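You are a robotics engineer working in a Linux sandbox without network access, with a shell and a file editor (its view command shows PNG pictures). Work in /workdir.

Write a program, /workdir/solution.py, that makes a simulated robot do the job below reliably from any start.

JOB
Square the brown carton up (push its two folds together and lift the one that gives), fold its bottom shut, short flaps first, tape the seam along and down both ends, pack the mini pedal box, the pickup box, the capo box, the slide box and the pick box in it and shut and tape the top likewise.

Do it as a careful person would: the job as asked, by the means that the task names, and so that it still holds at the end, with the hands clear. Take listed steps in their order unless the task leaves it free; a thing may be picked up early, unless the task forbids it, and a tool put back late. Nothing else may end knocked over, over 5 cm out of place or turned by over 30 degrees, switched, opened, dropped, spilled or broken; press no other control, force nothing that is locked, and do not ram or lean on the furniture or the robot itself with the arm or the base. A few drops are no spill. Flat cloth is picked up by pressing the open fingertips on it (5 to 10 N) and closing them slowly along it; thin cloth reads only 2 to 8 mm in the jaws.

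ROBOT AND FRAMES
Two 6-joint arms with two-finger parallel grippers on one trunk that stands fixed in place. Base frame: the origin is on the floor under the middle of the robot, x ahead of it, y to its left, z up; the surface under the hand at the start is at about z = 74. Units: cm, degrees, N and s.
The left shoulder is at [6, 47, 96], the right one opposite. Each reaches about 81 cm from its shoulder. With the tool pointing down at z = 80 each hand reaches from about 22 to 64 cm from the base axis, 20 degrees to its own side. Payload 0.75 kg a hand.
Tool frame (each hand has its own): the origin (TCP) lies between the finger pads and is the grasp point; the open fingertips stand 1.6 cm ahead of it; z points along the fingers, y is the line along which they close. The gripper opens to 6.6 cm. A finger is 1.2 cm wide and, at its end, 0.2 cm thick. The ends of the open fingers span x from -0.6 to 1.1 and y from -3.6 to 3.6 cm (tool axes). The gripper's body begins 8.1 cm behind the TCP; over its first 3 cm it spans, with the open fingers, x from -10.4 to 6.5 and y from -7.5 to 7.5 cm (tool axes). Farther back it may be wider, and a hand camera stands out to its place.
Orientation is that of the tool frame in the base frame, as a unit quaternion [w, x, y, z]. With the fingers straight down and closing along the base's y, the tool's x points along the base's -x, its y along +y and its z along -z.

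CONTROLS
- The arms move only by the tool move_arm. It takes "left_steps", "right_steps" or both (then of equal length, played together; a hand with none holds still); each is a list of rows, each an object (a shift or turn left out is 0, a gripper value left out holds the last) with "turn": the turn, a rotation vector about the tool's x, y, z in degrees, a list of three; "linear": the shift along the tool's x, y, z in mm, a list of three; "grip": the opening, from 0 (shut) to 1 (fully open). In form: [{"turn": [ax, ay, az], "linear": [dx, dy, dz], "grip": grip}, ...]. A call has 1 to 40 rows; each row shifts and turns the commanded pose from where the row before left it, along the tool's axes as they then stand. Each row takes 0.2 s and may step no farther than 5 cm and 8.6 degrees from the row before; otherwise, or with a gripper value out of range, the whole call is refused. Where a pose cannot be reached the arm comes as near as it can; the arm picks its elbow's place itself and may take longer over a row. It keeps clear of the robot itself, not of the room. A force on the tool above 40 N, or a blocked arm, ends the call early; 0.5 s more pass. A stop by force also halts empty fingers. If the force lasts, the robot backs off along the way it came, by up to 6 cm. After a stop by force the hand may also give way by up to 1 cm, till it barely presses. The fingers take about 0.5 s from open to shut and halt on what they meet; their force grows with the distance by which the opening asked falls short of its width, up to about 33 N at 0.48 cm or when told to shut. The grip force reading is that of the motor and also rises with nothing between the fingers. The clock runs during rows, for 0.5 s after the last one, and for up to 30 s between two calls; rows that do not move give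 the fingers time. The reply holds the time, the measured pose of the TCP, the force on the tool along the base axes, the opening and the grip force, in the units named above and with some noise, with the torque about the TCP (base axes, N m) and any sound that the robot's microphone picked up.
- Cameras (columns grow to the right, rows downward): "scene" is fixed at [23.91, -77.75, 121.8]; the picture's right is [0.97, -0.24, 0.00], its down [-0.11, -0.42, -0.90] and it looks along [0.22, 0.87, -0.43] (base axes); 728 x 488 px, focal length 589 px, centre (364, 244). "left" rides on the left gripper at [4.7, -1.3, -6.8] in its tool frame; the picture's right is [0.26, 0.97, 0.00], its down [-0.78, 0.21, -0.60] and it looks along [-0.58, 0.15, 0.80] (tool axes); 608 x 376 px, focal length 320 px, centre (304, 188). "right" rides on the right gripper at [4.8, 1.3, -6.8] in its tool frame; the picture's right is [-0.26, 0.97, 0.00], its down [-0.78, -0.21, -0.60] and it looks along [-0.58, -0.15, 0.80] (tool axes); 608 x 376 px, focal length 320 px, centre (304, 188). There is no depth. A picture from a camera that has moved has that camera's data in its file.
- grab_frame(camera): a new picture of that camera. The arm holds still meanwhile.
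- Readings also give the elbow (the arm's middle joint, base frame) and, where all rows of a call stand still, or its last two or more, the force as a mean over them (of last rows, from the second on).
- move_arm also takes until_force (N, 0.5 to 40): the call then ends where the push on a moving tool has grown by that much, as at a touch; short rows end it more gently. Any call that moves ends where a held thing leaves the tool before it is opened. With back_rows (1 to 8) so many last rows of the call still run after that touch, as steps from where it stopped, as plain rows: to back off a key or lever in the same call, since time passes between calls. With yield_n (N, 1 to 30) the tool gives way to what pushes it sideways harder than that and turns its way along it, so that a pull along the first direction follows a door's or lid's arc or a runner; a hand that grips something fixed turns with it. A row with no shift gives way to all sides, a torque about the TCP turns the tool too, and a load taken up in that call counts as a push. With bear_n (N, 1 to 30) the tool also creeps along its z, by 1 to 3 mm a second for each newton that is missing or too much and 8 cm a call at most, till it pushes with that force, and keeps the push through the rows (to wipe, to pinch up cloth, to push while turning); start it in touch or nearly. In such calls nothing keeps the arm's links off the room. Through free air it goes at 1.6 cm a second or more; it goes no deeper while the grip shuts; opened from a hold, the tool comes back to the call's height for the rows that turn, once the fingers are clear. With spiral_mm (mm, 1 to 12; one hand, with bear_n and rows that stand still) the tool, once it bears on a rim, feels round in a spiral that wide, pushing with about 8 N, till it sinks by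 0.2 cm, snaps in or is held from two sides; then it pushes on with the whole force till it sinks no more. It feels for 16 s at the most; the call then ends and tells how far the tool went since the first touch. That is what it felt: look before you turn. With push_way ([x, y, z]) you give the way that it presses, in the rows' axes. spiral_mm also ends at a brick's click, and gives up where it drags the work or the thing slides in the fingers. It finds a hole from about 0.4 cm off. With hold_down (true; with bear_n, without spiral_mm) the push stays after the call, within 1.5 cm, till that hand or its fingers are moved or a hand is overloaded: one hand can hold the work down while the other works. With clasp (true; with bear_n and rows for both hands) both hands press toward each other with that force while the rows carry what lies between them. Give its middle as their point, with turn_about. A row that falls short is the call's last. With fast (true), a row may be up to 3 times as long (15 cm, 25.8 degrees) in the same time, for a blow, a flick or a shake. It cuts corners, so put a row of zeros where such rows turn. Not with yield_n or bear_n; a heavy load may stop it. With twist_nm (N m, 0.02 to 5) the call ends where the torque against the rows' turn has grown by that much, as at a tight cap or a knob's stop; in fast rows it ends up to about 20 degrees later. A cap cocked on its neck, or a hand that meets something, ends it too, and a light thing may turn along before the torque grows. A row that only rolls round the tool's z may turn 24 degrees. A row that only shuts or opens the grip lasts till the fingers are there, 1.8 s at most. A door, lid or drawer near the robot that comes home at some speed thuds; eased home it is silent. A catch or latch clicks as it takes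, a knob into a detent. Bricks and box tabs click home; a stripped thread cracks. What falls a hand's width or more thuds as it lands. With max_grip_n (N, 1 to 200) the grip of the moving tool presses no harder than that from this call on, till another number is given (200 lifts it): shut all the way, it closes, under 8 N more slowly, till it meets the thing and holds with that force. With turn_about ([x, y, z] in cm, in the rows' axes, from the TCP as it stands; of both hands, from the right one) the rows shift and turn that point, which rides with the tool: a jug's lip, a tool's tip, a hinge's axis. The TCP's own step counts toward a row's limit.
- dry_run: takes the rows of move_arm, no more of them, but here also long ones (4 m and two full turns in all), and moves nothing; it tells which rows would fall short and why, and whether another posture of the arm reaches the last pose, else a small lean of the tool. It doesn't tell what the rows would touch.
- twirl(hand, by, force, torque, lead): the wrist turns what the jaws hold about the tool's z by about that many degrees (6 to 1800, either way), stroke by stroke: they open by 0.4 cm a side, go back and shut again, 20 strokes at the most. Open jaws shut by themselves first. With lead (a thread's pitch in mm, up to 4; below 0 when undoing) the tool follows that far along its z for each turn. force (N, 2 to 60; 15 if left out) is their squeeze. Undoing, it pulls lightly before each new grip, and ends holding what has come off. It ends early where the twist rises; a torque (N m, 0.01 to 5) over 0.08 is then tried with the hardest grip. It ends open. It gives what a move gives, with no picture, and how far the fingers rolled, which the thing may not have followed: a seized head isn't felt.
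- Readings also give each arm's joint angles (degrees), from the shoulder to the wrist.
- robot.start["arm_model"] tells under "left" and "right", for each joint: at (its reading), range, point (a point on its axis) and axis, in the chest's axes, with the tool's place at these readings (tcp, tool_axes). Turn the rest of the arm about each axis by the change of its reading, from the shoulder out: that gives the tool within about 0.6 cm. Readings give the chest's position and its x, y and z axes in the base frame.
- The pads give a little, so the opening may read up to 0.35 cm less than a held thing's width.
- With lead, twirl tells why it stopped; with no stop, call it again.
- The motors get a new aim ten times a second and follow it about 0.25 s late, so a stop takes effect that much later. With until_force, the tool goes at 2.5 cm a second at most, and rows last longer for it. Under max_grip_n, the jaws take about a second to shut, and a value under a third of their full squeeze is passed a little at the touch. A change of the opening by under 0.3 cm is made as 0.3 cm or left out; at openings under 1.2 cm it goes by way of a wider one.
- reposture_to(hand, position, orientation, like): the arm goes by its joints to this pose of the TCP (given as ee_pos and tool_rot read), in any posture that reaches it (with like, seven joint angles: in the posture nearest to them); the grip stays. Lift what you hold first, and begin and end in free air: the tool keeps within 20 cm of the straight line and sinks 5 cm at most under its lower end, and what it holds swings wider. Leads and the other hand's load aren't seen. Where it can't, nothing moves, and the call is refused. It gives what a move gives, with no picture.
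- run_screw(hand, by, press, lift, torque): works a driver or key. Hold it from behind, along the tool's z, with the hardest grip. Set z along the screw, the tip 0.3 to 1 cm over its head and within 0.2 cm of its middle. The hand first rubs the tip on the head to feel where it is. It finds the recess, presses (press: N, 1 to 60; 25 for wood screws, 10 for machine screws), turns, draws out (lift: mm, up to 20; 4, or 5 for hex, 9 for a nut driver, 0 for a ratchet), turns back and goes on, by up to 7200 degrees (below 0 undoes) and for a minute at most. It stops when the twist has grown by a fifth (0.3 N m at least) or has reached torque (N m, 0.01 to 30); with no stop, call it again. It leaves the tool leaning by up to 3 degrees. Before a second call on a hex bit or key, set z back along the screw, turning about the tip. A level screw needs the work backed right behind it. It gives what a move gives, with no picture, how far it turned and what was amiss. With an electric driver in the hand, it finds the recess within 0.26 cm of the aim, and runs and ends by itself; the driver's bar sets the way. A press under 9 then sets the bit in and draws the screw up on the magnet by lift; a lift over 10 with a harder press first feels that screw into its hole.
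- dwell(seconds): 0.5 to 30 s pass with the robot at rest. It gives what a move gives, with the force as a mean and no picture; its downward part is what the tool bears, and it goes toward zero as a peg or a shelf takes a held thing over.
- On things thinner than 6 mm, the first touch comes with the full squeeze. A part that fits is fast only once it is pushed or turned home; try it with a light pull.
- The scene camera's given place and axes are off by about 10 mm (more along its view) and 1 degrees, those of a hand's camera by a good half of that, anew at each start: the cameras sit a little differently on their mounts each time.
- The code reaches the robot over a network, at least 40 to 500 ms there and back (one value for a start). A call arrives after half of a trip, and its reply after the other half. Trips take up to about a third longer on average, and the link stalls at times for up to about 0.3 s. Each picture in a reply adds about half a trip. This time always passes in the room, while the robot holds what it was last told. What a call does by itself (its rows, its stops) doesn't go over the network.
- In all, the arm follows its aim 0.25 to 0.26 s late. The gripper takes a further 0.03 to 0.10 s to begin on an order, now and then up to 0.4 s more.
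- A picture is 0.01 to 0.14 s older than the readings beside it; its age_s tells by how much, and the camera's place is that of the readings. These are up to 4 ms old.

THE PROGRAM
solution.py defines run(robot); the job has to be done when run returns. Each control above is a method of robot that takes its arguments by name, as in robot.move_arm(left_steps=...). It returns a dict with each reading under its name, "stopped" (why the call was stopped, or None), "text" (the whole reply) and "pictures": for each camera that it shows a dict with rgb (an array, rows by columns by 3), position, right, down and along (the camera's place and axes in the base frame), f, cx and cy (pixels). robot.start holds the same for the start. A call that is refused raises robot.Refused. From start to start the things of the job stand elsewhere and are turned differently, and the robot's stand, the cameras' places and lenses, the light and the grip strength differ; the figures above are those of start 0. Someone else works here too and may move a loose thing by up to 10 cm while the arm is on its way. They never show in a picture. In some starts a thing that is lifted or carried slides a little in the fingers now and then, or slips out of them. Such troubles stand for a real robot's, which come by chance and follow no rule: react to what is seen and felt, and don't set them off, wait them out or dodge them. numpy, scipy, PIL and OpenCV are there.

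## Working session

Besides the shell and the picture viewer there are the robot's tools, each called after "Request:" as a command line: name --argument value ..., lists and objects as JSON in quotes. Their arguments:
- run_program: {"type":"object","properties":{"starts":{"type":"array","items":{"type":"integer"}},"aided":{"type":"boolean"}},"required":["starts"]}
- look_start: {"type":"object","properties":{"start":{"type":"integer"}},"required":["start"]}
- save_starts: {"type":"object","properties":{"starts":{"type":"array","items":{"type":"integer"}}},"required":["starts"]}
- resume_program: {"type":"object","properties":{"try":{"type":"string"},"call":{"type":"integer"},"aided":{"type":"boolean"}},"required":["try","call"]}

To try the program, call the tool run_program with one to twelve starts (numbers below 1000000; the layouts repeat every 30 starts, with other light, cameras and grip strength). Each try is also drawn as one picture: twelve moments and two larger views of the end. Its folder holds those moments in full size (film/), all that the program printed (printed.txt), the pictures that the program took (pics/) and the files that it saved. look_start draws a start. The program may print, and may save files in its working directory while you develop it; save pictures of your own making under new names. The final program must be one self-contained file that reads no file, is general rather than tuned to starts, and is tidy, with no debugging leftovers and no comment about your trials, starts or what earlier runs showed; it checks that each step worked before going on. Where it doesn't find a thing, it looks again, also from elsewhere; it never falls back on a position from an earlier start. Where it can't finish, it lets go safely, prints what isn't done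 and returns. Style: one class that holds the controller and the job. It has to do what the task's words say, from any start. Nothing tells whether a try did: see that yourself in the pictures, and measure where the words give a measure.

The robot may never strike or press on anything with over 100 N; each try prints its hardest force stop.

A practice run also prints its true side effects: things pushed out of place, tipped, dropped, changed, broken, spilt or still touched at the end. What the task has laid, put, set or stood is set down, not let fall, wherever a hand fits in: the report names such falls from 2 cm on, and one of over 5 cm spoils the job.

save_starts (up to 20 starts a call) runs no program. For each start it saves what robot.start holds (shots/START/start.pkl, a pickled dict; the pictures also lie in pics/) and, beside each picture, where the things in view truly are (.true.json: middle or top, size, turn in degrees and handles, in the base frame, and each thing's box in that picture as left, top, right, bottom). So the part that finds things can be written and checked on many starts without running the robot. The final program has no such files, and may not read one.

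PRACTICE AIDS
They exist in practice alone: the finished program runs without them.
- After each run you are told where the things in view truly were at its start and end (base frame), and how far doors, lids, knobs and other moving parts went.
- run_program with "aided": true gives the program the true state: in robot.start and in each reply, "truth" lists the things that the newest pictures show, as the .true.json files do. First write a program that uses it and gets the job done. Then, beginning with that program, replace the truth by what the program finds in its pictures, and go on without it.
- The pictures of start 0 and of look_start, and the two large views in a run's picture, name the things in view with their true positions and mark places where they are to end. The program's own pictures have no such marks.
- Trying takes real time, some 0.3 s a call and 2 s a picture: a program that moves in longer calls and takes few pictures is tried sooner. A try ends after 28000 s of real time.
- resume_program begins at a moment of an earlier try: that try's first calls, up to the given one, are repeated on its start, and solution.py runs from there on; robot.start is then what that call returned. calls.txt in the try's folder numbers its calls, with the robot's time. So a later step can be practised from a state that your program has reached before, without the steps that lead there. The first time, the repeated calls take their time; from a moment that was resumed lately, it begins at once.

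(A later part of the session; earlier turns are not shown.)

```bash
cd /workdir; cat src/c_vision.py src/d_control.py
```

```text
# ---------------------------------------------------------------- calibration

# The joint angles (left, right) from which the hand cameras survey the table.
SURVEY = [((-28, -10, 91, -2, 97, -13), (52, 6, 77, 5, 98, 37)),
          ((20, -14, 132, -45, 74, 97), (68, 4, 116, -48, 35, 10)),
          ((-25, -38, 145, -86, 33, -56), (17, 9, 95, 68, 54, 62)),
          ((7, 44, 78, -60, 106, -24), (47, 40, 48, 5, 90, -59)),
          ((-36, 40, 59, -40, 82, 18), (-11, 34, 77, 48, 102, -46)),
          ((-41, 28, 62, -21, 73, -2), (-53, 2, 155, 66, 95, 2)),
          ((-73, 46, 54, 56, 102, 15), (-23, -46, 145, 48, 69, -117)),
          ((-58, 18, 60, -6, 100, -27), (13, -21, 102, -2, 103, -1))]
# How far off a hand's joint readings and its camera's mount may be, and a single picture beyond that.
ERROR_SPREAD = vec(1, 1.5, 1.5, 2.5, 2.5, 2.5, 0.6, 0.6, 0.6, 0.5, 0.5, 0.5)
PICTURE_SPREAD = vec(0.04, 0.04, 0.04, 0.08, 0.08, 0.08)
# Planes, with their extents, that lie about as the table's top and the leaflet's face do.
PLANES = [(shift(15, -70, TABLE + 3), (65, 120)), (shift(55, -65, TABLE - 4) @ turn('y', -53), (45, 90))]
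FINGER_CORNERS = np.array([(x, y, z) for xs, ys, z in [((-0.35, 0.85), (0, 0.2), 1.6), ((-1.7, 1.7), (0, 1.8), -1.5),
                                                       ((-3, 2.6), (0, 2.6), -4.2)] for x in xs for y in ys])


def camera_frame(shot, errors):
    """Where the camera of a picture was, given the errors of its arm's readings and of its mount."""
    return forward(shot.hand, shot.joints + errors[:6]) @ shot.mount @ step_frame(errors[6:])


def project(shot, points, camera=None):
    """The pixels of points in a picture."""
    local = apply(invert(shot.camera if camera is None else camera), points)
    return local[..., :2] / np.maximum(local[..., 2:], 0.5) * shot.focal + shot.centre


def rays(shot, pixels):
    return unit(np.c_[(pixels - shot.centre) / shot.focal, np.ones(len(pixels))]) @ shot.camera[:3, :3].T


def tinted(shot, colour):
    """Where a picture has a colour, given as hue, its spread and the least saturation."""
    hue, saturation, value = np.moveaxis(cv2.cvtColor(shot.rgb, cv2.COLOR_RGB2HSV_FULL), -1, 0)
    return (np.abs(wrap(hue * (360 / 256) - colour[0])) < colour[1]) & (saturation > 255 * colour[2]) & (value > 40)


def finger_mask(shot, border):
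    """Where a picture is not covered by the hand's own fingers."""
    mask = np.ones(shot.rgb.shape[:2], np.uint8)
    for side in (1, -1):
        corners = (FINGER_CORNERS + vec(0, shot.opening / 2, 0)) * vec(1, side, 1)
        pixels = project(shot, corners, invert(shot.tool) @ shot.camera)
        cv2.fillConvexPoly(mask, cv2.convexHull(np.round(pixels).astype(np.int32)), 0)
    return cv2.erode(mask, np.ones((2 * border + 1,) * 2))


def plane_to_picture(shot, plane, scale):
    """The homography from a raster on a frame's x-y plane, `scale` pixels to the cm, into a picture."""
    lens = np.array([[shot.focal, 0, shot.centre[0]], [0, shot.focal, shot.centre[1]], [0, 0, 1]])
    return lens @ (invert(shot.camera) @ plane)[:3, [0, 1, 3]] @ np.diag([1 / scale, 1 / scale, 1])


def features(shot):
    """Pixels and descriptors of a picture's features: as it is, and as if it faced each of the PLANES."""
    grey, free = cv2.cvtColor(shot.rgb, cv2.COLOR_RGB2GRAY), finger_mask(shot, 10)
    free[:4] = free[-4:] = free[:, :4] = free[:, -4:] = 0
    sift, found = cv2.SIFT_create(1200, contrastThreshold=0.012, enable_precise_upscale=True), []
    for plane, size in [(None, None)] + PLANES:
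        if plane is None:
            warp, view, mask = np.eye(3), grey, free
        else:
            warp, size = plane_to_picture(shot, plane, 8), (8 * size[0], 8 * size[1])
            view = cv2.warpPerspective(grey, warp, size, flags=cv2.INTER_CUBIC | cv2.WARP_INVERSE_MAP,
                                       borderMode=cv2.BORDER_REPLICATE)
            mask = cv2.warpPerspective(free, warp, size, flags=cv2.INTER_NEAREST | cv2.WARP_INVERSE_MAP)
        keys = [key for key in sift.detect(view, mask) if key.size < 14 and (warp @ vec(*key.pt, 1))[2] > 0]
        if plane is not None:
            keys = list({key.pt: key for key in keys}.values())
            for key in keys:
                key.angle = 0
        looks = sift.compute(view, keys)[1] if keys else np.ones((0, 128), np.float32)
        pixels = np.array([(*key.pt, 1) for key in keys]).reshape(-1, 3) @ warp.T
        found.append((pixels[:, :2] / pixels[:, 2:], np.sqrt(looks / (looks.sum(1)[:, None] + 1))))
    return found


def matches(shot_a, shot_b, found_a, found_b, tolerance):
    """The features that look alike in two pictures, among those whose rays pass within the tolerance."""
    (pixels_a, looks_a), (pixels_b, looks_b) = found_a, found_b
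    if min(len(pixels_a), len(pixels_b)) < 2:
        return np.zeros((0, 2), int)
    ray_a, ray_b = rays(shot_a, pixels_a), rays(shot_b, pixels_b)
    base = unit(origin(shot_b.camera) - origin(shot_a.camera))
    meet = (np.abs(unit(np.cross(base, ray_a)) @ ray_b.T) < tolerance) & ((ray_a @ base)[:, None] > ray_b @ base - tolerance)
    alike = looks_a @ looks_b.T * meet
    a, b = np.arange(len(alike)), alike.argmax(1)
    mutual, best = alike.argmax(0)[b] == a, alike[a, b]
    alike[a, b] = 0
    return np.c_[a, b][mutual & (best > 0.88) & (1 - best < 0.6 * (1 - alike.max(1)))]


def feature_tracks(shots, found, rough):
    """Sightings of points that three or more pictures show: picture, point and pixel of each."""
    parent = {}

    def root(key):
        while parent.setdefault(key, key) != key:
            key = parent[key]
        return key

    for i, j in itertools.combinations(range(len(shots)), 2):
        pairs = [((i, kind, a), (j, kind, b)) for kind, both in enumerate(zip(found[i], found[j]))
                 for a, b in matches(shots[i], shots[j], *both, 0.15 if rough else 0.008)]
        if rough:
            if len(pairs) < 12:
                continue
            flat = [np.array([(found[k][kind][0][x] - shots[k].centre) / shots[k].focal for k, kind, x in side])
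                    for side in zip(*pairs)]
            _, agree = cv2.findEssentialMat(*flat, np.eye(3), cv2.RANSAC, 0.999, 1 / shots[i].focal, 300)
            pairs = list(itertools.compress(pairs, agree[:, 0])) if agree is not None and agree.sum() >= 12 else []
        for a, b in pairs:
            parent[root(a)] = root(b)
    groups = {}
    for key in list(parent):
        groups.setdefault(root(key), []).append(key)
    tracks = [group for group in groups.values() if len(group) == len({key[0] for key in group}) >= 3]
    if len(tracks) < 30:
        raise Trouble('the pictures have too little in common to calibrate the arms')
    rows = np.array([(i, k, *found[i][kind][0][x]) for k, track in enumerate(tracks) for i, kind, x in track])
    return rows[:, 0].astype(int), rows[:, 1].astype(int), rows[:, 2:]


def totals(index, values, count):
    """The sums of the values that have the same index."""
    columns = [np.bincount(index, column, count) for column in values.reshape(len(index), -1).T]
    return np.stack(columns, -1).reshape((count,) + values.shape[1:])


def known_heights(shots, picture, point, pixels):
    """The height that each point has if it lies on the top of the box whose colour is all about it."""
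    heights, at = np.full(point.max() + 1, np.nan), np.round(pixels).astype(int)
    for kind in BOXES.values():
        shares = np.array([cv2.blur(tinted(shot, kind.colour).astype(np.float32), (13, 13)) for shot in shots])
        share = np.bincount(point, shares[picture, at[:, 1], at[:, 0]]) / np.bincount(point)
        heights[share > 0.4] = TRAY_FLOOR + kind.size[2]
    return heights


def adjust_bundle(shots, errors, picture, point, pixels, blur):
    """Fits both hands' errors and the points to sightings that may at first miss by `blur` pixels.

    Returns the errors, the points that fit well, and how many of those each picture shows.
    """
    count, points_count = len(shots), point.max() + 1
    focal = np.array([shot.focal for shot in shots])[picture, None]
    seen = (pixels - np.array([shot.centre for shot in shots])[picture]) / focal
    cameras = np.array([shot.camera for shot in shots])
    ray = unit(np.einsum('nij,nj->ni', cameras[picture, :3, :3], np.c_[seen, np.ones(len(seen))]))
    across = np.eye(3) - ray[:, :, None] * ray[:, None, :]
    points = np.linalg.solve(totals(point, across, points_count) + 1e-6 * np.eye(3),
                             totals(point, across @ origin(cameras)[picture, :, None], points_count))[..., 0]
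    heights = known_heights(shots, picture, point, pixels)
    prior = np.r_[ERROR_SPREAD, ERROR_SPREAD, np.tile(PICTURE_SPREAD, count)] ** -2.0
    unknowns = np.r_[errors['left'], errors['right'], np.zeros(6 * count)]
    chain = np.c_[np.zeros((6 * count, 24)), np.eye(6 * count)]
    for k in range(24):
        for i, shot in enumerate(shots):
            first = 12 * HANDS.index(shot.hand)
            errors = unknowns[first:first + 12]
            camera = camera_frame(shot, errors)
            cameras[i] = camera @ step_frame(unknowns[24 + 6 * i:30 + 6 * i])
            if k % 6 == 0:
                chain[6 * i:6 * i + 6, first:first + 12] = np.array(
                    [step_between(camera, camera_frame(shot, errors + nudge)) for nudge in np.eye(12) * 0.01]).T / 0.01
        view = invert(cameras)[picture]
        local = apply(view, points[point, None])[:, 0]
        depth = np.maximum(local[:, 2:], 3)
        miss, scale = (local[:, :2] / depth - seen) * focal, max(0.6, blur * 0.7 ** k)
        weight = ((local[:, 2] > 3) / (scale ** 2 + norm(miss) ** 2))[:, None, None]
        slope = np.concatenate([np.eye(2) + np.zeros((len(seen), 1, 1)), -(local[:, :2] / depth)[..., None]], 2)
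        slope *= (focal / depth)[..., None]
        by_point = slope @ view[:, :3, :3]
        by_camera = np.concatenate([-slope, np.radians(np.cross(slope, local[:, None]))], 2)
        point_t, camera_t = (weight * np.swapaxes(by, 1, 2) for by in (by_point, by_camera))
        firm = totals(point, point_t @ by_point, points_count) + 1e-3 * np.eye(3)
        pull = totals(point, point_t @ miss[..., None], points_count)
        above = np.nan_to_num(points[:, 2] - heights, nan=99)
        trust = (np.abs(above) < 0.8) / ((scale / 6) ** 2 + above ** 2)
        firm[:, 2, 2] += trust
        pull[:, 2, 0] += trust * above
        loose = np.linalg.inv(firm)
        mixed = np.zeros((points_count, count, 6, 3))
        mixed[point, picture] = camera_t @ by_point
        mixed = mixed.reshape(points_count, -1, 3)
        passed = mixed @ loose
        stiffness = -np.tensordot(passed, mixed, ((0, 2), (0, 2)))
        for i, own in enumerate(totals(picture, camera_t @ by_camera, count)):
            stiffness[6 * i:6 * i + 6, 6 * i:6 * i + 6] += own
        force = totals(picture, camera_t @ miss[..., None], count).ravel() - (passed @ pull).sum(0)[:, 0]
        change = -np.linalg.solve(chain.T @ stiffness @ chain + np.diag(prior), chain.T @ force + prior * unknowns)
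        unknowns += change
        points -= (loose @ (pull + ((chain @ change) @ mixed)[..., None]))[..., 0]
    fits = (norm(miss) < 1.2) & (local[:, 2] > 3)
    sharp = (np.bincount(point, fits) >= 3) & (np.trace(loose, axis1=1, axis2=2) < 0.3 ** 2)
    errors = dict(zip(HANDS, unknowns[:24].reshape(2, 12)))
    return errors, points[sharp], np.bincount(picture, fits & sharp[point], count)


# The balls of a hand that may touch the work, and the clearance beyond which more is of no use.
TIP_BALLS, AMPLE = 16, 2.0


class CartonPacker:
    """The controller of the two arms, and the job."""

    def __init__(self, robot):
        self.robot = robot
        self.reading = robot.start
        self.errors = {hand: np.zeros(12) for hand in HANDS}
        self.mount = {hand: invert(read_tool(hand, robot.start)) @ read_camera(robot.start['pictures'][hand])
                      for hand in HANDS}
        self.command = {hand: read_tool(hand, robot.start) for hand in HANDS}
        self.aim = {hand: self.joints(hand) for hand in HANDS}
        self.drive = {hand: np.zeros(6) for hand in HANDS}
        self.opening = {hand: OPEN for hand in HANDS}
        self.load = {hand: None for hand in HANDS}
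        self.carton = self.gun = self.tray = self.leaflet = self.table = None
        self.boxes = {}

    # ------------------------------------------------------------ the controller

    def joints(self, hand):
        """The true joint angles, from the last reading."""
        coarse, fine = read_joints(hand, self.reading), inverse(hand, read_tool(hand, self.reading))
        return (fine if np.abs(fine - coarse).max() < 0.3 else coarse) + self.errors[hand][:6]

    def tool(self, hand):
        return forward(hand, self.joints(hand))

    def aimed(self, hand):
        return forward(hand, self.aim[hand])

    def width(self, hand):
        return self.reading[hand + '_grip_width']

    def command_for(self, hand, q, drive):
        """The frame to command so that the soft joints come to rest at q."""
        return forward(hand, q - self.errors[hand][:6] + drive * FRICTION - SAG)

    def rows(self, hand, track):
        """Rows of move_arm along a track of joint angles, each with the state that it leads to."""
        command, q, drive = self.command[hand], self.aim[hand], self.drive[hand]
        for goal in track:
            drive, q = np.clip(drive + (goal - q) / 0.15, -1, 1), goal
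            step = step_between(command, self.command_for(hand, q, drive))
            step[:3] *= min(1, 4.95 / (norm(step[:3]) + 1e-9))
            step[3:] *= min(1, 8.5 / (norm(step[3:]) + 1e-9))
            command = command @ step_frame(step)
            yield {'linear': (step[:3] * 10).tolist(), 'turn': step[3:].tolist()}, (command, q, drive)

    def play(self, tracks, openings=None, rest=0, free=False):
        """Runs joint tracks of equal length, and then `rest` rows that stand still.

        After a move through free air the commanded frames are reckoned anew from the readings.
        """
        openings = dict(openings or {})
        count = max([len(track) for track in tracks.values()], default=0)
        tracks = {hand: list(tracks.get(hand, [self.aim[hand]] * count)) for hand in {*tracks, *openings}}
        for hand, track in tracks.items():
            track += [track[-1] if track else self.aim[hand]] * rest
        self.opening.update(openings)
        done, count = 0, count + rest
        while done < count:
            steps = {hand: list(self.rows(hand, track[done:done + 40])) for hand, track in tracks.items()}
            for hand, opening in openings.items():
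                steps[hand][0][0]['grip'] = min(1.0, opening / OPEN)
            openings = {}
            self.reading = self.robot.move_arm(**{hand + '_steps': [row for row, _ in steps[hand]] for hand in steps})
            stop, played = self.reading['stopped'], min(40, count - done)
            row = re.search(r'row (\d+)', stop or '')
            played = max(1, min(played, int(row.group(1)))) if row else played
            for hand in steps:
                self.command[hand], self.aim[hand], self.drive[hand] = steps[hand][played - 1][1]
            done += played
            if stop:
                self.command = {hand: read_tool(hand, self.reading) for hand in HANDS}
                if 'left the tool' in stop and all(self.load[hand] is None or self.width(hand) > 0.15 for hand in HANDS):
                    count += 1
                    for track in tracks.values():
                        track.append(track[-1])
                    continue
            elif 'out of reach' in self.reading['text']:
                stop = 'a hand fell short of its aim'
                self.command.update({hand: read_tool(hand, self.reading) for hand in tracks})
            if stop:
                for hand in HANDS:
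                    self.aim[hand], self.drive[hand] = self.joints(hand), np.zeros(6)
                raise Trouble(stop)
        if free:
            for hand in tracks:
                self.command[hand] = self.command_for(hand, self.joints(hand), self.drive[hand])

    def follow(self, paths, step=1.2, swing=6.0, **options):
        """Takes the tools together through their waypoints, at most `step` cm and `swing` degrees a row."""
        paths = {hand: join(self.aimed(hand), path) for hand, path in paths.items()}
        frames = {hand: [] for hand in paths}
        for i in range(max(len(path) for path in paths.values()) - 1):
            legs = {hand: (path[i], step_between(path[i], path[i + 1])) for hand, path in paths.items()}
            count = int(max(max(norm(leg[:3]) / step, norm(leg[3:]) / swing) for _, leg in legs.values()) + 0.999) or 1
            for hand, (start, leg) in legs.items():
                frames[hand] += [start @ step_frame(leg * (n + 1) / count) for n in range(count)]
        for hand in paths:
            if slack(hand, np.array(frames[hand])) < -0.15:
                raise Trouble(f'the {hand} arm cannot follow its path')
        self.play({hand: inverse(hand, np.array(frames[hand])) for hand in paths}, **options)

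    def grip(self, **openings):
        self.play({}, openings, rest=3)

    def wait(self, seconds):
        self.reading = self.robot.dwell(seconds=seconds)

    def picture(self, hand):
        """A new picture of a hand's camera, with the frames of the tool and the camera."""
        picture = self.robot.grab_frame(camera=hand)['pictures'][hand]
        coarse, fine = read_joints(hand, self.reading), inverse(hand, read_camera(picture) @ invert(self.mount[hand]))
        shot = SimpleNamespace(hand=hand, rgb=picture['rgb'], focal=picture['f'], mount=self.mount[hand],
                               centre=vec(picture['cx'], picture['cy']) - 0.5, opening=self.width(hand),
                               joints=fine if np.abs(fine - coarse).max() < 1 else coarse)
        self.place_shot(shot)
        return shot

    def place_shot(self, shot):
        shot.tool = forward(shot.hand, shot.joints + self.errors[shot.hand][:6])
        shot.camera = camera_frame(shot, self.errors[shot.hand])

    # ------------------------------------------------------------ the planner

    def solids(self):
        """What stands about, by name."""
        solids = {'table': [block(shift(60, 0, TABLE - 10), 200, 300, 20)], 'platform': PLATFORM}
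        for name, frame, solid in (('gun', self.gun, GUN_HEAD), ('handle', self.gun, GUN_HANDLE),
                                   ('tray', self.tray, TRAY), ('leaflet', self.leaflet, LEAFLET)):
            if frame is not None:
                solids[name] = moved(frame, solid)
        if self.carton is not None:
            solids['carton'] = carton_solid(self.carton)
        solids.update({name: [block(frame, *BOXES[name].size)] for name, frame in self.boxes.items()})
        return solids

    def around(self, *skip):
        return [part for name, solid in self.solids().items() if name not in skip for part in solid]

    def balls(self, hand, opening=None):
        """The balls of a hand, with those of what it holds."""
        balls, load = hand_balls(hand, self.opening[hand] if opening is None else opening), self.load[hand]
        return balls if load is None else np.vstack([balls, np.c_[load, np.full(len(load), 0.3)]])

    @staticmethod
    def clearance(hand, q, balls, solids):
        """How far an arm keeps from the solids, and from those that only its fingertips may touch."""
        centres, radii = arm_balls(hand, q, balls)
        low, high = centres.reshape(-1, 3).min(0), centres.reshape(-1, 3).max(0)
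        nearest = np.full(q.shape[:-1], 9.0)
        for solid, first in zip(solids, (0, TIP_BALLS)):
            near = [(frame, half) for frame, half in solid
                    if norm(origin(frame) - np.clip(origin(frame), low, high)).min() < norm(half) + 8]
            nearest = np.minimum(nearest, (distance(centres[..., first:, :], near) - radii[first:]).min(-1))
        return nearest

    @staticmethod
    def apart(q, balls):
        """How far the two arms keep from each other, less the room that the robot insists on."""
        (a, radii_a), (b, radii_b) = (arm_balls(hand, q[hand], balls[hand]) for hand in HANDS)
        squares = (a * a).sum(-1)[..., None] + (b * b).sum(-1)[..., None, :] - 2 * a @ np.swapaxes(b, -1, -2)
        return (np.sqrt(np.maximum(squares, 0)) - radii_a[:, None] - radii_b).min((-1, -2)) - 2

    def judge(self, hand, paths, opening, touch=(), skip=(), cost=0.0, mind_other=True, **instead):
        """A score for each candidate path: its least clearance or slack, up to AMPLE, less its cost.

        The fingertips may touch the solids named in `touch`, those in `skip` do not count, and
        further arguments replace solids by name. Hopeless candidates are not looked at closely.
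        """
        solids = {name: solid for name, solid in {**self.solids(), **instead}.items() if name not in skip}
        groups = [[part for name in solids if (name in touch) == touched for part in solids[name]]
                  for touched in (False, True)]
        balls, other = self.balls(hand, opening), OTHER[hand]
        cost = np.ravel(cost) + np.zeros(len(paths))
        bound = np.minimum(slack(hand, paths), AMPLE) - cost
        scores, order = np.minimum(bound, 0) - 9, np.argsort(-bound)
        for batch in np.array_split(order, len(order) * paths.shape[1] // 400 + 1):
            if not len(batch) or bound[batch[0]] < max(np.sort(scores)[-min(12, len(scores))], -3):
                break
            q = inverse(hand, paths[batch])
            room = self.clearance(hand, q, balls, groups)
            if mind_other:
                room = np.minimum(room, self.apart({hand: q, other: self.aim[other]}, {hand: balls, other: self.balls(other)}))
            scores[batch] = np.minimum(bound[batch], room.min(-1) - cost[batch])
        return scores, cost

    def best(self, hand, paths, opening, purpose, **options):
        """The index of the best candidate path."""
        scores, cost = self.judge(hand, paths, opening, **options)
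        index = np.argmax(scores)
        if scores[index] + cost[index] < 0.1:
            raise Trouble(f'the {hand} hand has no room to {purpose}')
        return index

    def judge_pair(self, paths, openings, cost=None, **options):
        """The best two paths that the hands can take together, and the room that they leave."""
        ranked, balls = {}, {hand: self.balls(hand, openings[hand]) for hand in HANDS}
        for hand in HANDS:
            scores, costs = self.judge(hand, paths[hand], openings[hand], cost=cost[hand] if cost else 0.0,
                                       mind_other=False, **options)
            ranked[hand] = [(scores[i], scores[i] + costs[i], i) for i in np.argsort(-scores)[:12]]
        choice, room, top = None, -9, -99
        for (left, left_room, i), (right, right_room, j) in itertools.product(*ranked.values()):
            if left + right > top:
                gap = self.apart({'left': inverse('left', paths['left'][i]), 'right': inverse('right', paths['right'][j])},
                                 balls).min()
                if left + right + 3 * min(gap - 1, 0) > top:
                    top, room = left + right + 3 * min(gap - 1, 0), min(left_room, right_room, gap)
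                    choice = {'left': i, 'right': j}
        return choice, room

    def best_pair(self, paths, openings, purpose, **options):
        choice, room = self.judge_pair(paths, openings, **options)
        if room < 0.1:
            raise Trouble(f'the hands have no room to {purpose}')
        return {hand: paths[hand][choice[hand]] for hand in HANDS}

    @staticmethod
    def joint_track(hand, stations, step=3.6, swing=7.5):
        """Joint angles from station to station, so close that each makes a row."""
        track = []
        for start, goal in zip(stations, stations[1:]):
            tools = forward(hand, start + (goal - start) * np.linspace(0, 1, 9)[:, None])
            change = invert(tools[:-1]) @ tools[1:]
            turned = np.degrees(np.arccos(np.clip(np.trace(change, axis1=1, axis2=2) / 2 - 1, -1, 1)))
            count = int(max(8 * norm(origin(change)).max() / step, 8 * turned.max() / swing,
                            np.abs(goal - start).max() / 9)) + 1
            track += list(start + (goal - start) * np.arange(1, count + 1)[:, None] / count)
        return np.array(track)

    def route(self, hand, goal, balls, other_q):
        """A clear track to a goal, by way of raised poses where need be, or None."""
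        start, solids, other, legs = self.aim[hand], [self.around()], OTHER[hand], {}

        def room(q):
            return np.minimum(self.clearance(hand, q, balls, solids),
                              self.apart({hand: q, other: other_q}, {hand: balls, other: self.balls(other)}))

        def stations(q):
            up, back, inward = grid((0, 7, 15, 26), (0, 8), (0, 12))
            home = unit((SHOULDER[hand] + vec(20, 0, 0) - origin(forward(hand, q))) * vec(1, 1, 0))
            tools = shift(inward * home[0], inward * home[1], up) @ forward(hand, q) @ shift(0, 0, -back)
            return [q] + list(inverse(hand, tools[1:][slack(hand, tools[1:]) > 0])[:, 0])

        def clear(a, b):
            key = (*a, *b)
            if key not in legs:
                track = self.joint_track(hand, [a, b], 2.0, 5.0)
                places = origin(forward(hand, track))
                need = np.minimum.reduce([np.full(len(track), 2.5)] + [
                    level + norm(places - place) / 6 for level, place in ends])
                legs[key] = (room(track) >= need).all()
            return legs[key]

        ends = [(room(q) - 0.4, origin(forward(hand, q))) for q in (start, goal)]
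        ways = [[start, a, b, goal] for a in stations(start) for b in stations(goal)]
        ways += [[start, a, REST[hand], b, goal] for _, a, b, _ in ways]
        for way in sorted(ways, key=lambda way: norm(np.diff(way, axis=0) * vec(2, 2, 1.5, 1, 1, 0.7)).sum()):
            way = [start] + [b for a, b in zip(way, way[1:]) if b is not a]
            if all(clear(a, b) for a, b in zip(way, way[1:])):
                return self.joint_track(hand, way)
        return None

    def travel(self, goals, openings=None, rest=0):
        """Takes the hands through free air to frames or to joint angles, together where they can."""
        goals = {hand: goal if goal.ndim == 1 else inverse(hand, goal) for hand, goal in goals.items()}
        balls = {hand: self.balls(hand, max(self.opening[hand], (openings or {}).get(hand, 0))) for hand in HANDS}
        for order in itertools.permutations(goals):
            where, tracks = dict(self.aim), {}
            for hand in order:
                tracks[hand] = self.route(hand, goals[hand], balls[hand], where[OTHER[hand]])
                if tracks[hand] is None:
                    break
                where[hand] = goals[hand]
            else:
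                count = max(len(track) for track in tracks.values())
                even = {hand: track[np.minimum(np.arange(count), len(track) - 1)] for hand, track in tracks.items()}
                gaps = self.apart({**self.aim, **even}, balls)
                if len(tracks) == 1 or gaps.min() > min(3, gaps[-1] - 0.2):
                    return self.play(even, openings, rest, free=True)
                for hand in order:
                    self.play({hand: tracks[hand]}, openings if hand == order[0] else None, rest, free=True)
                return None
        raise Trouble('there is no clear way for the ' + ' and '.join(goals) + ' hand')
```

```bash
cd /workdir; ls dev tmp shots | head -150; ls runs | tail -20; cat dev/h.py
```

```text
dev:
ba.py
base.py
cal0.py
dev2.py
e1.py
e10.py
e11.py
e12.py
e13.py
e14.py
e15.py
e16.py
e17.py
e18.py
e19.py
e2.py
e20.py
e21.py
e22.py
e23.py
e24.py
e25.py
e26.py
e27.py
e28.py
e29.py
e3.py
e4.py
e5.py
e6.py
e7.py
e8.py
e9.py
h.py
kin.py
old_control.py
old_geom.py
s1.py
s2.py

shots:
0
1
10
11
12
13
14
15
16
17
18
19
2
20
21
22
23
24
25
26
27
28
29
3
4
5
6
7
8
9

tmp:
a1.py
a2.py
a3.py
a4.py
a5.py
a6.py
crop.py
des.py
g1.py
g2.py
hm.py
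k1.py
lay.py
lib.py
map.py
mock.py
rect.py
s.png
sheet.py
t.py
tr0.pkl
tr10.pkl
tr20.pkl
v.py
027_start0
028_start0
029_start0
030_start0
031_start0
032_start0
033_start0
034_start0
035_start0
036_start0
037_start0
038_start0
039_start0
040_start0
041_start0
041_start10
041_start18
041_start20
042_start0
043_start0
UP = V(0,0,1)
def tipped(p, R): return (np.array(p,float) - R @ V(0.25,0,1.6), R)
def lean(dirn, deg):
    a = np.radians(deg); z = unit(dirn)*np.sin(a) - UP*np.cos(a)
    return framex(z, -unit(dirn)*np.cos(a) - UP*np.sin(a))
def show(d, cam='scene'): d.pic(cam); d.st()
def gun_of(d):
    t = d.truth['red tape gun']; return t['centre'], t['yaw'], t['tilt'], t.get('handles')
ROLLER = V(14,-5.05,0)
def grip_in_gun(x=-5.5, phi=25, z=-0.2):
    a = np.radians(phi)
    return V(x,-1.6,z), framex(V(np.sin(a),0,-np.cos(a)), V(-np.cos(a),0,-np.sin(a)))
def gun_frame(t, elev):
    """t: travel direction; elev: handle's angle above the travel direction"""
    a = np.radians(elev); gx = -(unit(t)*np.cos(a) + UP*np.sin(a)); gz = np.cross(UP, unit(t))
    return np.c_[gx, np.cross(gz, gx), gz]
def hand_for(roller, G, grip): return (roller + G @ (grip[0] - ROLLER), G @ grip[1])
def inhand(d):
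    """grip (p,R of the tool in the gun frame) from truth, assuming the closing axis is the gun's y"""
    t = d.truth['red tape gun']; c = np.array(t['centre']); hd = np.array(t['handles'][0]); p, R = d.at('right')
    w = R.T @ (c - hd)      # gun (9.4,1.6,0) in tool axes
    gy = V(0, np.sign(w[1]), 0); gx = unit(V(w[0], 0, w[2])); G = R @ np.c_[gx, gy, np.cross(gx, gy)]
    g = (G.T @ (p - c), G.T @ R)
    print('   inhand', g[0].round(1), 'phi', np.degrees(np.arctan2(g[1][0,2], -g[1][2,2])).round(1), 'wy', w[1].round(1), 'roller', (c + G @ ROLLER).round(1))
    return g
def extra(d):
    print('   ', [(k, {a: b for a, b in t.items() if a not in ('name', 'box')}) for k, t in d.truth.items() if 'tape' in k and 'gun' not in k])
def carton(d):
    """centre of the tube, u (front wall's length), v (toward the top flaps), w (along the end walls), from truth"""
    T = d.truth; now = {t['name'].replace('brown carton ', ''): t for t in d.last_truth}
    v = -unit(np.mean([now[k + ' wall']['axis'] for k in ('left', 'right', 'back') if k + ' wall' in now], 0))
    u = unit(np.mean([np.array(now[k]['axis']) * s for k, s in (('front bottom flap', -1), ('front top flap', 1), ('back bottom flap', 1), ('back top flap', -1)) if k in now], 0))
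    n = np.cross(u, v); k = [k for k in ('right wall', 'left wall') if k in now][0]; a = np.radians(now[k]['now']); w = u*np.cos(a) + n*np.sin(a)
    c = np.array(now[k]['centre']) + u * (10.8 if k == 'left wall' else -10.8)
    return c, u, v, w
def clasp_hands(c, M, gap, tau=(32, 32), th=90, off=1.5, psi=45):
    """M=[u, f, up] at the start of a quarter turn; the side toward -f comes up"""
    u, f, n = M.T; a = np.radians(th); w = u*np.cos(a) + n*np.sin(a); e = u*np.sin(a) - n*np.cos(a); out = {}
    m = w*np.cos(np.radians(psi)) - f*np.sin(np.radians(psi))
    for h, t in zip(HANDS, np.radians(tau)):
        s = SIDE[h]; z = -s*e*np.cos(t) - m*np.sin(t); R = framex(z, -m)
        out[h] = (c + w*off + s*u*11 + s*e*(.38 + gap) - R @ V(.25 - .6*np.tanh(t*8), 0, 1.6), R)
    return out
def branch(h, poses):
    best = None
    for flip in (False, True):
        a = ik(h, *poses[0])
        if a is None: raise RuntimeError(f'unreachable {h} start')
        if flip: a = a + V(0, 0, 0, np.pi, -2 * a[4], np.pi); a[[3, 5]] = (a[[3, 5]] + np.pi) % (2 * np.pi) - np.pi
        m = 9
        for p, R in poses:
            a = ik(h, p, R, a)
            if a is None: raise RuntimeError(f'unreachable {h} {p}')
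            m = min(m, (a - LIM[:, 0]).min(), (LIM[:, 1] - a).min())
        m = min(m, 0.3) - 0.01 * flip
        if best is None or m > best[0]: best = (m, flip)
    return best[1]
def quarter(d, c, M, th, W, yaw, sq=-1.):
    u = M[:,0]; dy = np.radians(yaw) - np.arctan2(u[1], u[0]); t0 = V(32 - (90-th)*.7, 32 + (90-th)*.7)
    def at(f): return clasp_hands(c + UP*4*(1-f) + (W + UP*2 - c)*f + UP*3*np.sin(np.pi*f), Rz(dy*f) @ expm(-u*np.pi/2*f) @ M, sq, t0*(1-f), th + (90-th)*min(1, 2*f))
    way = [at(f) for f in np.linspace(0,1,17)]; H = clasp_hands(c + UP*12, M, 7, t0, th)
    d.jgo(**H, flip={h: branch(h, [H[h]] + [x[h] for x in way]) for h in HANDS}, lgrip=1, rgrip=1)
    d.go(**clasp_hands(c, M, 2, t0, th), step=1.5, quiet=True); d.go(**clasp_hands(c, M, sq, t0, th), step=.7); show(d)
    d.go(**way[0], step=1, quiet=True)
    d.go(**{h: [x[h] for x in way[1:]] for h in HANDS}); show(d)
    Me = Rz(dy) @ expm(-u*np.pi/2) @ M
    d.go(**clasp_hands(W, Me, sq, (0,0)), step=.7); show(d)
    d.go(**clasp_hands(W, Me, 4, (0,0)), step=1, quiet=True); show(d); print(carton(d))
def cradle(O, u, th, lam, g, press=0.):
    t, l = np.radians(th), np.radians(lam)
    K = O + u*(11 + 16*np.cos(t)) + UP*(.35 + 16*np.sin(t) - press); e = u*np.cos(t) + UP*np.sin(t); n = u*np.sin(t) - UP*np.cos(t)
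    z = -u*np.sin(l) - UP*np.cos(l); y = -u*np.cos(l) + UP*np.sin(l)
    drop = g*np.sin(l) - .38
    if lam < 90 - th: tip = K + n*.38 + z*(drop - .38*np.cos(t))/np.cos(l)
    else: tip = K + n*.38 - e*(drop - .38*np.cos(t))/np.sin(t)
    return tipped(tip + y*g/2, frame(z, y))
def stop_pose(O, u, s, z, ln):
    RL = lean(u, ln); low = RL @ V(.85, 0, 1.6); fr = RL @ V(-.35, 0, 1.6)
    return O + u*(s - fr@u) + UP*(z - low[2]), RL
def hinge(d, name):
    """middle of a flap's hinge, direction of the open flap, inward direction"""
    t = d.truth[name + ' flap']; ax = unit(t['axis']); P = np.array(t['pivot']); r = np.array(t['centre']) - P; r = unit(r - ax*(r@ax))
    o = expm(-ax*np.radians(t['now'])) @ r
    return P, o, np.cross(ax, o)
def flap_tip(P, o, n, ang, r):
    a = np.radians(ang); return P + (o*np.cos(a) + n*np.sin(a))*r - (n*np.cos(a) - o*np.sin(a))*.4
def standing(d, end='bottom'):
    """centre at the short hinges' height, u (toward the right wall), from truth"""
    L, R = hinge(d, 'left ' + end)[0], hinge(d, 'right ' + end)[0]; u = R - L; u[2] = 0
    return (L + R)/2, unit(u)
def az(deg): return V(np.cos(np.radians(deg)), np.sin(np.radians(deg)), 0)
def qs(d, H): print({h: None if (a := ik(h, *H[h])) is None else np.degrees(a).round().astype(int).tolist() for h in H})
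def pick_gun(d):
    G = Rz(np.radians(-13)); O = V(43.3,-41.7,76.9); g = grip_in_gun(); p, R = O + G@g[0], G@g[1]
    d.jgo(right=(p + UP*22 - G[:,0]*3, R), rgrip=.7, flip={'right': False}, quiet=True); d.go(right=(p - R[:,2]*6, R), sync=True, quiet=True)
    d.go(right=(p, R), step=1.5, quiet=True); d.go(rgrip=0, hold=4, quiet=True); d.go(right=(p+UP*15, R), step=1.5, sync=True, quiet=True)
GRIP = grip_in_gun(-5.1, 40.5, .3); GRIP = (V(-5.1,-2.1,.3), GRIP[1])
def words(d): print('   ', [(k, {a: b for a, b in t.items() if a not in ('name', 'box')}) for k, t in d.truth.items() if 'tape' in k and 'gun' not in k])
def roller(d):
    t = d.truth['red tape gun']; cc = np.array(t['centre']); hd = np.array(t['handles'][0]); p, R = d.at('right'); w = R.T @ (cc - hd)
    gy = V(0, np.sign(w[1]), 0); gx = unit(V(w[0], 0, w[2])); return cc + R @ np.c_[gx, gy, np.cross(gx, gy)] @ ROLLER
def standing(d, end='bottom'):
    """centre at the upper short hinges' height, u (toward the right wall), from truth"""
    now = {t['name'].replace('brown carton ', ''): t for t in d.last_truth}
    ax = [np.array(now[k]['axis']) * s for k, s in (('front bottom flap', -1), ('front top flap', 1), ('back bottom flap', 1), ('back top flap', -1)) if k in now]
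    u = np.mean(ax, 0); u[2] = 0; u = unit(u)
    c = np.mean([np.array(now[k]['centre']) + u*s for k, s in (('left wall', 11.15), ('right wall', -11.15)) if k in now], 0)
    return c + UP*4.7, u
```

View /workdir/start0/pics/000_scene.png

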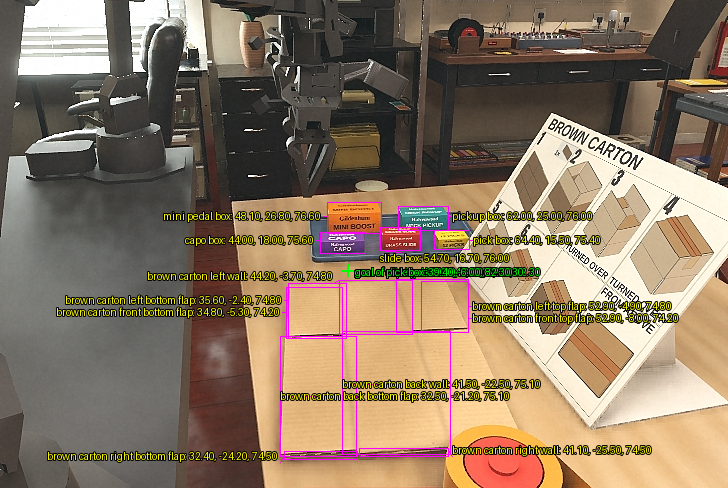

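```bash
cd /workdir; for f in e12 e14 e28 e22 e23 e27 e29; do echo "#### $f"; cat dev/$f.py; done; cat tmp/lay.py | head -60
```

```text
#### e12
def exp(d):
    def walls(): d.pic('scene'); T = d.truth; return T['brown carton']['tilt'], T['right wall']['now'], T['brown carton']['centre']
    d.pic('scene'); c = d.truth['brown carton']; G = Rz(np.radians(c['yaw'])); u, v = G[:,0], G[:,1]; O = V(*c['centre'][:2], 74) - v*1
    def L(s, z, ln):
        RL = lean(u, ln); low = RL @ V(.85, 0, 1.6); fr = RL @ V(-.35, 0, 1.6)
        return O + u*(s - fr@u) + UP*(z - low[2]), RL
    g = 3.5
    def Rr(s, z, lam):
        l = np.radians(lam); R = frame(-u*np.sin(l) - UP*np.cos(l), -u*np.cos(l) + UP*np.sin(l)); return O + u*s + UP*z - R @ V(.25, -g/2, 1.6), R
    def rep(t):
        e = [(d.at(h)[0] - d.want(h)[0]) @ u for h in HANDS]
        print('  ', t, np.round(e, 1), 'z', (d.at('right')[0] - d.want('right')[0])[2].round(2), 'F', [round(np.array(d.r[h + '_wrist_force']) @ u) for h in HANDS], d.r['right_wrist_force'][2], walls())
    d.jgo(left=L(-11.8, 8, 22), right=Rr(27.8, 8, 8.5), lgrip=.7, rgrip=g/6.6, quiet=True)
    d.go(left=L(-11.8, -.2, 22), right=Rr(27.8, -.1, 8.5), step=1.5, quiet=True); rep('down')
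    d.go(left=L(-10.8, -.2, 22), right=Rr(26.0, -.1, 8.5), step=.5, quiet=True); rep('squeeze')
    d.go(right=Rr(25.6, 2.5, 8.5), step=.5, quiet=True); rep('lift')
    for ll in (28, 34, 40):
        d.go(left=L(-10.8, -.2, ll), ang=3, quiet=True); rep(ll)
    d.go(right=Rr(24.6, 2.5, 8.5), step=.5, quiet=True); rep('more')
    for ll in (34, 28, 22):
        d.go(left=L(-10.8, -.2, ll), ang=3, quiet=True); rep(ll)
#### e14
def exp(d):
    def walls(): d.pic('scene'); T = d.truth; return T['brown carton']['tilt'], T['right wall']['now'], T['brown carton']['centre'], T['brown carton']['yaw']
    G = Rz(np.radians(-97)); u, v = G[:,0], G[:,1]; O = V(44.2,-2.6, 74); g = 5.5
    lam = lambda th: np.interp(th, [20,50,90,135], [32,40,42,24]); pr = lambda th: np.interp(th, [20,70,80,110,135], [0,0,.5,.5,.3])
    p, R = cradle(O, u, 20, 32, g)
    d.jgo(left=stop_pose(O, u, -12, 8, 38), right=(p - R[:,2]*9, R), rgrip=g/6.6, quiet=True)
    d.go(left=stop_pose(O, u, -11.2, 0, 38), right=(p, R), step=1.5); print(walls())
    def to(a0, a1, k=1):
        d.go(right=[cradle(O, u, b, lam(b), g, pr(b)*k) for b in np.linspace(a0,a1,int(abs(a1-a0)/4)+2)[1:]], step=1.5); print(walls())
    to(20,55); to(55,81)
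    d.rel(dl=-u*3+UP*.5, quiet=True, step=1); print(walls()); d.rel(dl=-u*3+UP*8, quiet=True); d.rel(dl=-u*10+UP*6, quiet=True); print(walls())
    to(81,115); to(115,138); to(138,80,0)
    d.rel(dr=u*3+UP*3, quiet=True, step=1); d.rel(dr=u*4+UP*4, quiet=True); print(walls())
    c, u, v, w = carton(d); u = unit(V(u[0],u[1],0)); M = np.c_[u, np.cross(UP, u), UP]
    if d.truth['right wall']['now'] > 60: quarter(d, c + (w@u)*1.5*u, M, V(39,-10,74+13.1), -60)
#### e28
def stand(d):
    c, u = standing(d); return c, u*np.sign(u @ az(-40))
def shorts(d, end='bottom'):
    c, u = stand(d); f = np.cross(UP, u)
    def at(a, out=0, up=0):
        r = np.interp(a, [60,120,150], [6,4.5,3.2]); lam = np.radians(np.interp(a, [90, 140], [24, 3]))
        RR = expm(u*np.radians(8)) @ frame(-u*np.sin(lam) - UP*np.cos(lam), -u); RL = lean(u, np.interp(a, [90, 140], [38, 17]))
        return {h: tipped(flap_tip(c - n*10.6, UP, n, a, r) - n*out + UP*up, R) for h, n, R in (('left', u, RL), ('right', -u, RR))}
    d.jgo(**at(0, out=5, up=7), lgrip=0, rgrip=0, flip={'left': False, 'right': False}, quiet=True); d.go(**at(0, out=3), sync=True, quiet=True)
    def to(a0, a1):
        W = [at(a) for a in np.linspace(a0,a1,int(abs(a1-a0)/10)+2)]
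        d.go(**{h: [w[h] for w in W] for h in HANDS}, step=1, quiet=a1<a0); show(d)
    to(0,170); d.call('dwell', seconds=10); to(170,60)
    d.rel(dl=UP*8-u*6, dr=UP*8+u*6, sync=True, quiet=True)
def longs(d):
    show(d); c, u = stand(d); f = np.cross(UP, u); c = c + UP*.4 - u*2
    RL = lean(az(-55), 50); RR = lean(az(90), 30) @ Rz(np.pi)
    def at(a, r=6.5, out=0, up=0):
        return {h: tipped(flap_tip(c - n*7.8, UP, n, a, r) - n*out + UP*up, R) for h, n, R in (('left', -f, RL), ('right', f, RR))}
    d.jgo(**at(0, out=2, up=5), flip={'left': False, 'right': False}, quiet=True); d.go(**at(0, out=2), sync=True, quiet=True)
    def to(a0, a1):
        W = [at(a) for a in np.linspace(a0,a1,int(abs(a1-a0)/10)+2)]
        d.go(**{h: [w[h] for w in W] for h in HANDS}, step=1, quiet=a1<a0); show(d)
    to(0,105); d.call('dwell', seconds=10); to(105,15)
    d.rel(dl=UP*4, dr=UP*6-f*6+u*12, sync=True, quiet=True)
    c, u = stand(d); f = np.cross(UP, u); c = c + UP*.4 - u*4; RL = lean(u, 45)
    d.go(left=tipped(c + UP*8.5, RL), lgrip=.9, sync=True, quiet=True)
    d.go(left=tipped(c + UP*4, RL), step=1, quiet=True)
    d.go(left=tipped(c + UP*.5, RL), lgrip=.45, step=.7, quiet=True)
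    d.go(left=tipped(c - UP*2.5, RL), step=.7); show(d)
def exp(d):
    G = Rz(np.radians(-99)); u, v = G[:,0], G[:,1]
    def hand(H, al, yaw=0, depth=2.5, psi=30):
        Q = Rz(np.radians(yaw)) @ expm(-u*np.radians(al))
        return H - Q @ v*depth, Q @ Rz(np.radians(psi)) @ framex(v, u)
    H0 = d.want('right')[0] + v*2.5; Y = -220; G2 = Rz(np.radians(Y))
    He = V(38,-13,74+18.1) + G2 @ V(2.5, 7.8, 0)
    def at(f):
        y = -3*(1-f) + (Y+96)*max(0, (f-.3)/.7); return hand(H0 + (He + UP*5 - H0)*f + UP*6*np.sin(np.pi*f), 93*min(1, f/.7), y)
    d.go(right=[at(f) for f in np.linspace(0,1,17)[1:]], step=1.5, sync=True)
    d.go(right=hand(He - UP*.2, 90, Y+96), step=1)
    d.go(rgrip=.9, hold=3, quiet=True); d.rel(dr=-d.want('right')[1][:,2]*9, sync=True, quiet=True); show(d); print(stand(d))
    shorts(d); longs(d); print(stand(d))
#### e22
def exp(d):
    show(d); c, u = standing(d); f = np.cross(UP, u)
    def at(a):
        H = {}; lam = np.radians(np.interp(a, [90, 140], [24, 3])); r = np.interp(a, [60,120,150], [6,4.5,3.2])
        for h in HANDS:
            s = SIDE[h]; n = -s*u; R = expm(u*np.radians(8)) @ frame(n*np.sin(lam) - UP*np.cos(lam), -u)
            H[h] = tipped(flap_tip(c - n*10.6 + f*1, UP, n, a, r), R)
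        return H
    def to(a0, a1):
        W = [at(a) for a in np.linspace(a0,a1,int(abs(a1-a0)/10)+2)]
        d.go(**{h: [w[h] for w in W] for h in HANDS}, step=1, quiet=a1<a0 or a0>50); show(d)
    qs(d, at(175))
    to(40,175); to(175,55)
    for t in (10, 20, 30):
        to(55,175); d.call('dwell', seconds=t); to(175,55)
    d.call('dwell', seconds=20); show(d)
#### e23
def exp(d):
    d.rel(dl=UP*6+V(0,6,0), dr=UP*7+V(0,-6,0), sync=True, quiet=True); show(d)
    c, u = standing(d); f = np.cross(UP, u); c = c + UP*.4 - u*5
    RL = lean(az(-84), 50); RR = lean(f*.8 - u*.6, 30) @ Rz(np.pi)
    def at(a, r=6.5, out=0, up=0):
        return {h: tipped(flap_tip(c - n*7.8, UP, n, a, r) - n*out + UP*up, R) for h, n, R in (('left', -f, RL), ('right', f, RR))}
    qs(d, at(0, out=2, up=4)); qs(d, at(90))
    d.jgo(**at(0, out=2, up=4), flip={'left': False, 'right': False}); d.go(**at(0, out=2), sync=True, quiet=True); show(d)
    def to(a0, a1):
        W = [at(a) for a in np.linspace(a0,a1,int(abs(a1-a0)/10)+2)]
        d.go(**{h: [w[h] for w in W] for h in HANDS}, step=1, quiet=a1<a0); show(d)
    to(0,45); to(45,90); to(90,110); d.call('dwell', seconds=10); to(110,15)
    d.rel(dl=UP*4, dr=UP*6-f*6+u*12, sync=True, quiet=True)
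    c, u = standing(d); f = np.cross(UP, u); c = c + UP*.4 - u*4; RL = lean(u, 45)
    d.go(left=tipped(c + UP*8.5, RL), lgrip=.9, sync=True)
    d.go(left=tipped(c + UP*4, RL), step=1); show(d)
    d.go(left=tipped(c + UP*.5, RL), lgrip=.45, step=.7); show(d)
    d.go(left=tipped(c - UP*1, RL), step=.7); show(d)
#### e27
def exp(d):
    d.pic('scene'); c, u = standing(d); c = c + UP*.8; t = -u; g = inhand(d); M = np.c_[u, UP, np.cross(UP, u)]
    def go(*W, pic=False, yaw=0, **k):
        d.go(right=[hand_for(c + u*s + UP*z, gun_frame(Rz(np.radians(yaw)) @ t, el), g) for s, z, el in W], step=.8, ang=4, quiet=True, **k)
        print(d.ncall, W[-1], yaw, 'F', np.round(d.r['right_wrist_force']), 'T', d.r['right_ft_torque'])
        if pic: d.pic('scene'); T = d.truth; print('  ', M.T @ (roller(d) - c), 'carton', T['brown carton']['centre'])
    d.rel(dl=-UP*2 + u*.7)
    go((15,-5,88), (14.5,-5,102)); go((13.3,-5,102))
    for s in (12,11,10,9): go((s,-5,102), pic=s==9)
    for y in (5, 10, -5, -10): go((9.5,-5,102), yaw=y)
    go((9,-5,102)); go((9,-1,102), pic=True)
#### e29
def exp(d):
    def quiet(): d.pic('scene')
    def shorts(lam_end, first=False):
        quiet(); c, u = standing(d); f = np.cross(UP, u)
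        def at(a, up=0):
            H = {}; lam = np.radians(lam_end); r = np.interp(a, [60,120,150], [6,4.5,3.2])
            for h in HANDS:
                s = SIDE[h]; n = -s*u; R = expm(u*np.radians(8)) @ frame(n*np.sin(lam) - UP*np.cos(lam), -u)
                H[h] = tipped(flap_tip(c - n*10.6 + f*1, UP, n, a, r) + UP*up, R)
            return H
        def to(a0, a1):
            W = [at(a) for a in np.linspace(a0,a1,int(abs(a1-a0)/10)+2)]
            d.go(**{h: [w[h] for w in W] for h in HANDS}, step=1, quiet=True)
        if not first: d.jgo(**at(40, 7), flip={'left': False, 'right': False}, quiet=True); d.go(**at(40), quiet=True)
        to(40,155); d.call('dwell', seconds=10); show(d); to(155,55)
        d.rel(dl=UP*6+V(0,6,0), dr=UP*7+V(0,-6,0), sync=True, quiet=True); show(d)
    def longs():
        c, u = standing(d); f = np.cross(UP, u); c = c + UP*.4 - u*5
        RL = lean(az(-84), 50); RR = lean(f*.8 - u*.6, 30) @ Rz(np.pi)
        def at(a, r=6.5, out=0, up=0):
            return {h: tipped(flap_tip(c - n*7.8, UP, n, a, r) - n*out + UP*up, R) for h, n, R in (('left', -f, RL), ('right', f, RR))}
        d.jgo(**at(0, out=2, up=5), flip={'left': False, 'right': False}, quiet=True); d.go(**at(0, out=2), sync=True, quiet=True)
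        def to(a0, a1):
            W = [at(a) for a in np.linspace(a0,a1,int(abs(a1-a0)/10)+2)]
            d.go(**{h: [w[h] for w in W] for h in HANDS}, step=1, quiet=True)
        to(0,40); show(d); d.call('dwell', seconds=3); show(d); ok = d.truth['front bottom flap']['now'] > 33; to(40,0); d.go(**at(0, out=2), quiet=True); d.go(**at(0, out=2, up=6), quiet=True)
        return ok
    for i, lam in enumerate((22, 19.5, 17)):
        print('lam', lam); shorts(lam, i == 0)
        if longs(): break
import json,glob,sys,numpy as np
exec(open('/workdir/dev/old_geom.py').read())
np.set_printoptions(precision=1,suppress=True,linewidth=200)
EDGE=[24.5,25,21,22,23,19,19,23,15,17,17,22,19,15,21,24,14,18,14,24,25,14,21,14,19,20,19,24,20,18]
FOOT=[61,62,61,60,60,57,56,59,51,54,54,61,56,52,60,63,51,57,52,64,63,51,58,51,57,56,57,62,58,57]
def things(s):
    T={}
    for f in glob.glob(f'/workdir/shots/{s}/pics/*.true.json'):
        for t in json.load(open(f))['things']: T[t['name'].replace('brown carton ','')]=t
    return T
REL={'mini pedal box':(-6.4,5.8),'pickup box':(7.6,5.8),'capo box':(-9.2,-3.4),'slide box':(1.6,-3.3),'pick box':(11.3,-3.4)}
def tray(T):
    if 'blue order tray' in T: t=T['blue order tray']; return vec(*t['centre']),t['yaw']+90
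    k=[k for k in REL if k in T]; y=T[k[0]]['yaw']
    return np.mean([vec(*T[n]['centre'])-yawed(y)@vec(*REL[n],0) for n in k],0),y
def rect(c,y,a,b): return np.array([c[:2]+(yawed(y)@vec(i*a,j*b,0))[:2] for i,j in((1,1),(1,-1),(-1,-1),(-1,1))])
def gap(A,B):
    g=-99
    for P in (A,B):
        for e in (P[0]-P[1],P[1]-P[2]):
            n=unit(e); a,b=A@n,B@n; g=max(g,a.min()-b.max(),b.min()-a.max())
    return g
if __name__=='__main__':
  for s in range(30):
    T=things(s); tc,ty=tray(T); R=rect(tc,ty,16,9.5); best=[]
    for yaw in (-30,-45,-60,-75,-90):
        b=(99,0,0)
        for x in np.arange(22,52,1.):
            for y in np.arange(-30,15,1.):
                C=rect(vec(x,y,0),yaw,11.4,8.2)
                if C[:,0].min()<max(EDGE[s]-.5,18) or C[:,0].max()>FOOT[s]-1 or gap(C,R)<1.5: continue
                b=min(b,(np.hypot(x-6,y-47),x,y))
        best.append(b)
    D=[np.hypot(*(vec(*T[k]['centre'])-SHOULDER['left'])[:2]) for k in REL if k in T]
    c=T.get('brown carton',{}); print(s,'tray',tc[:2],int(ty),'flat',c.get('centre',[0,0])[:2],c.get('yaw'),'boxD',round(max(D)),[(round(b[0]),int(b[1]),int(b[2])) for b in best])
```

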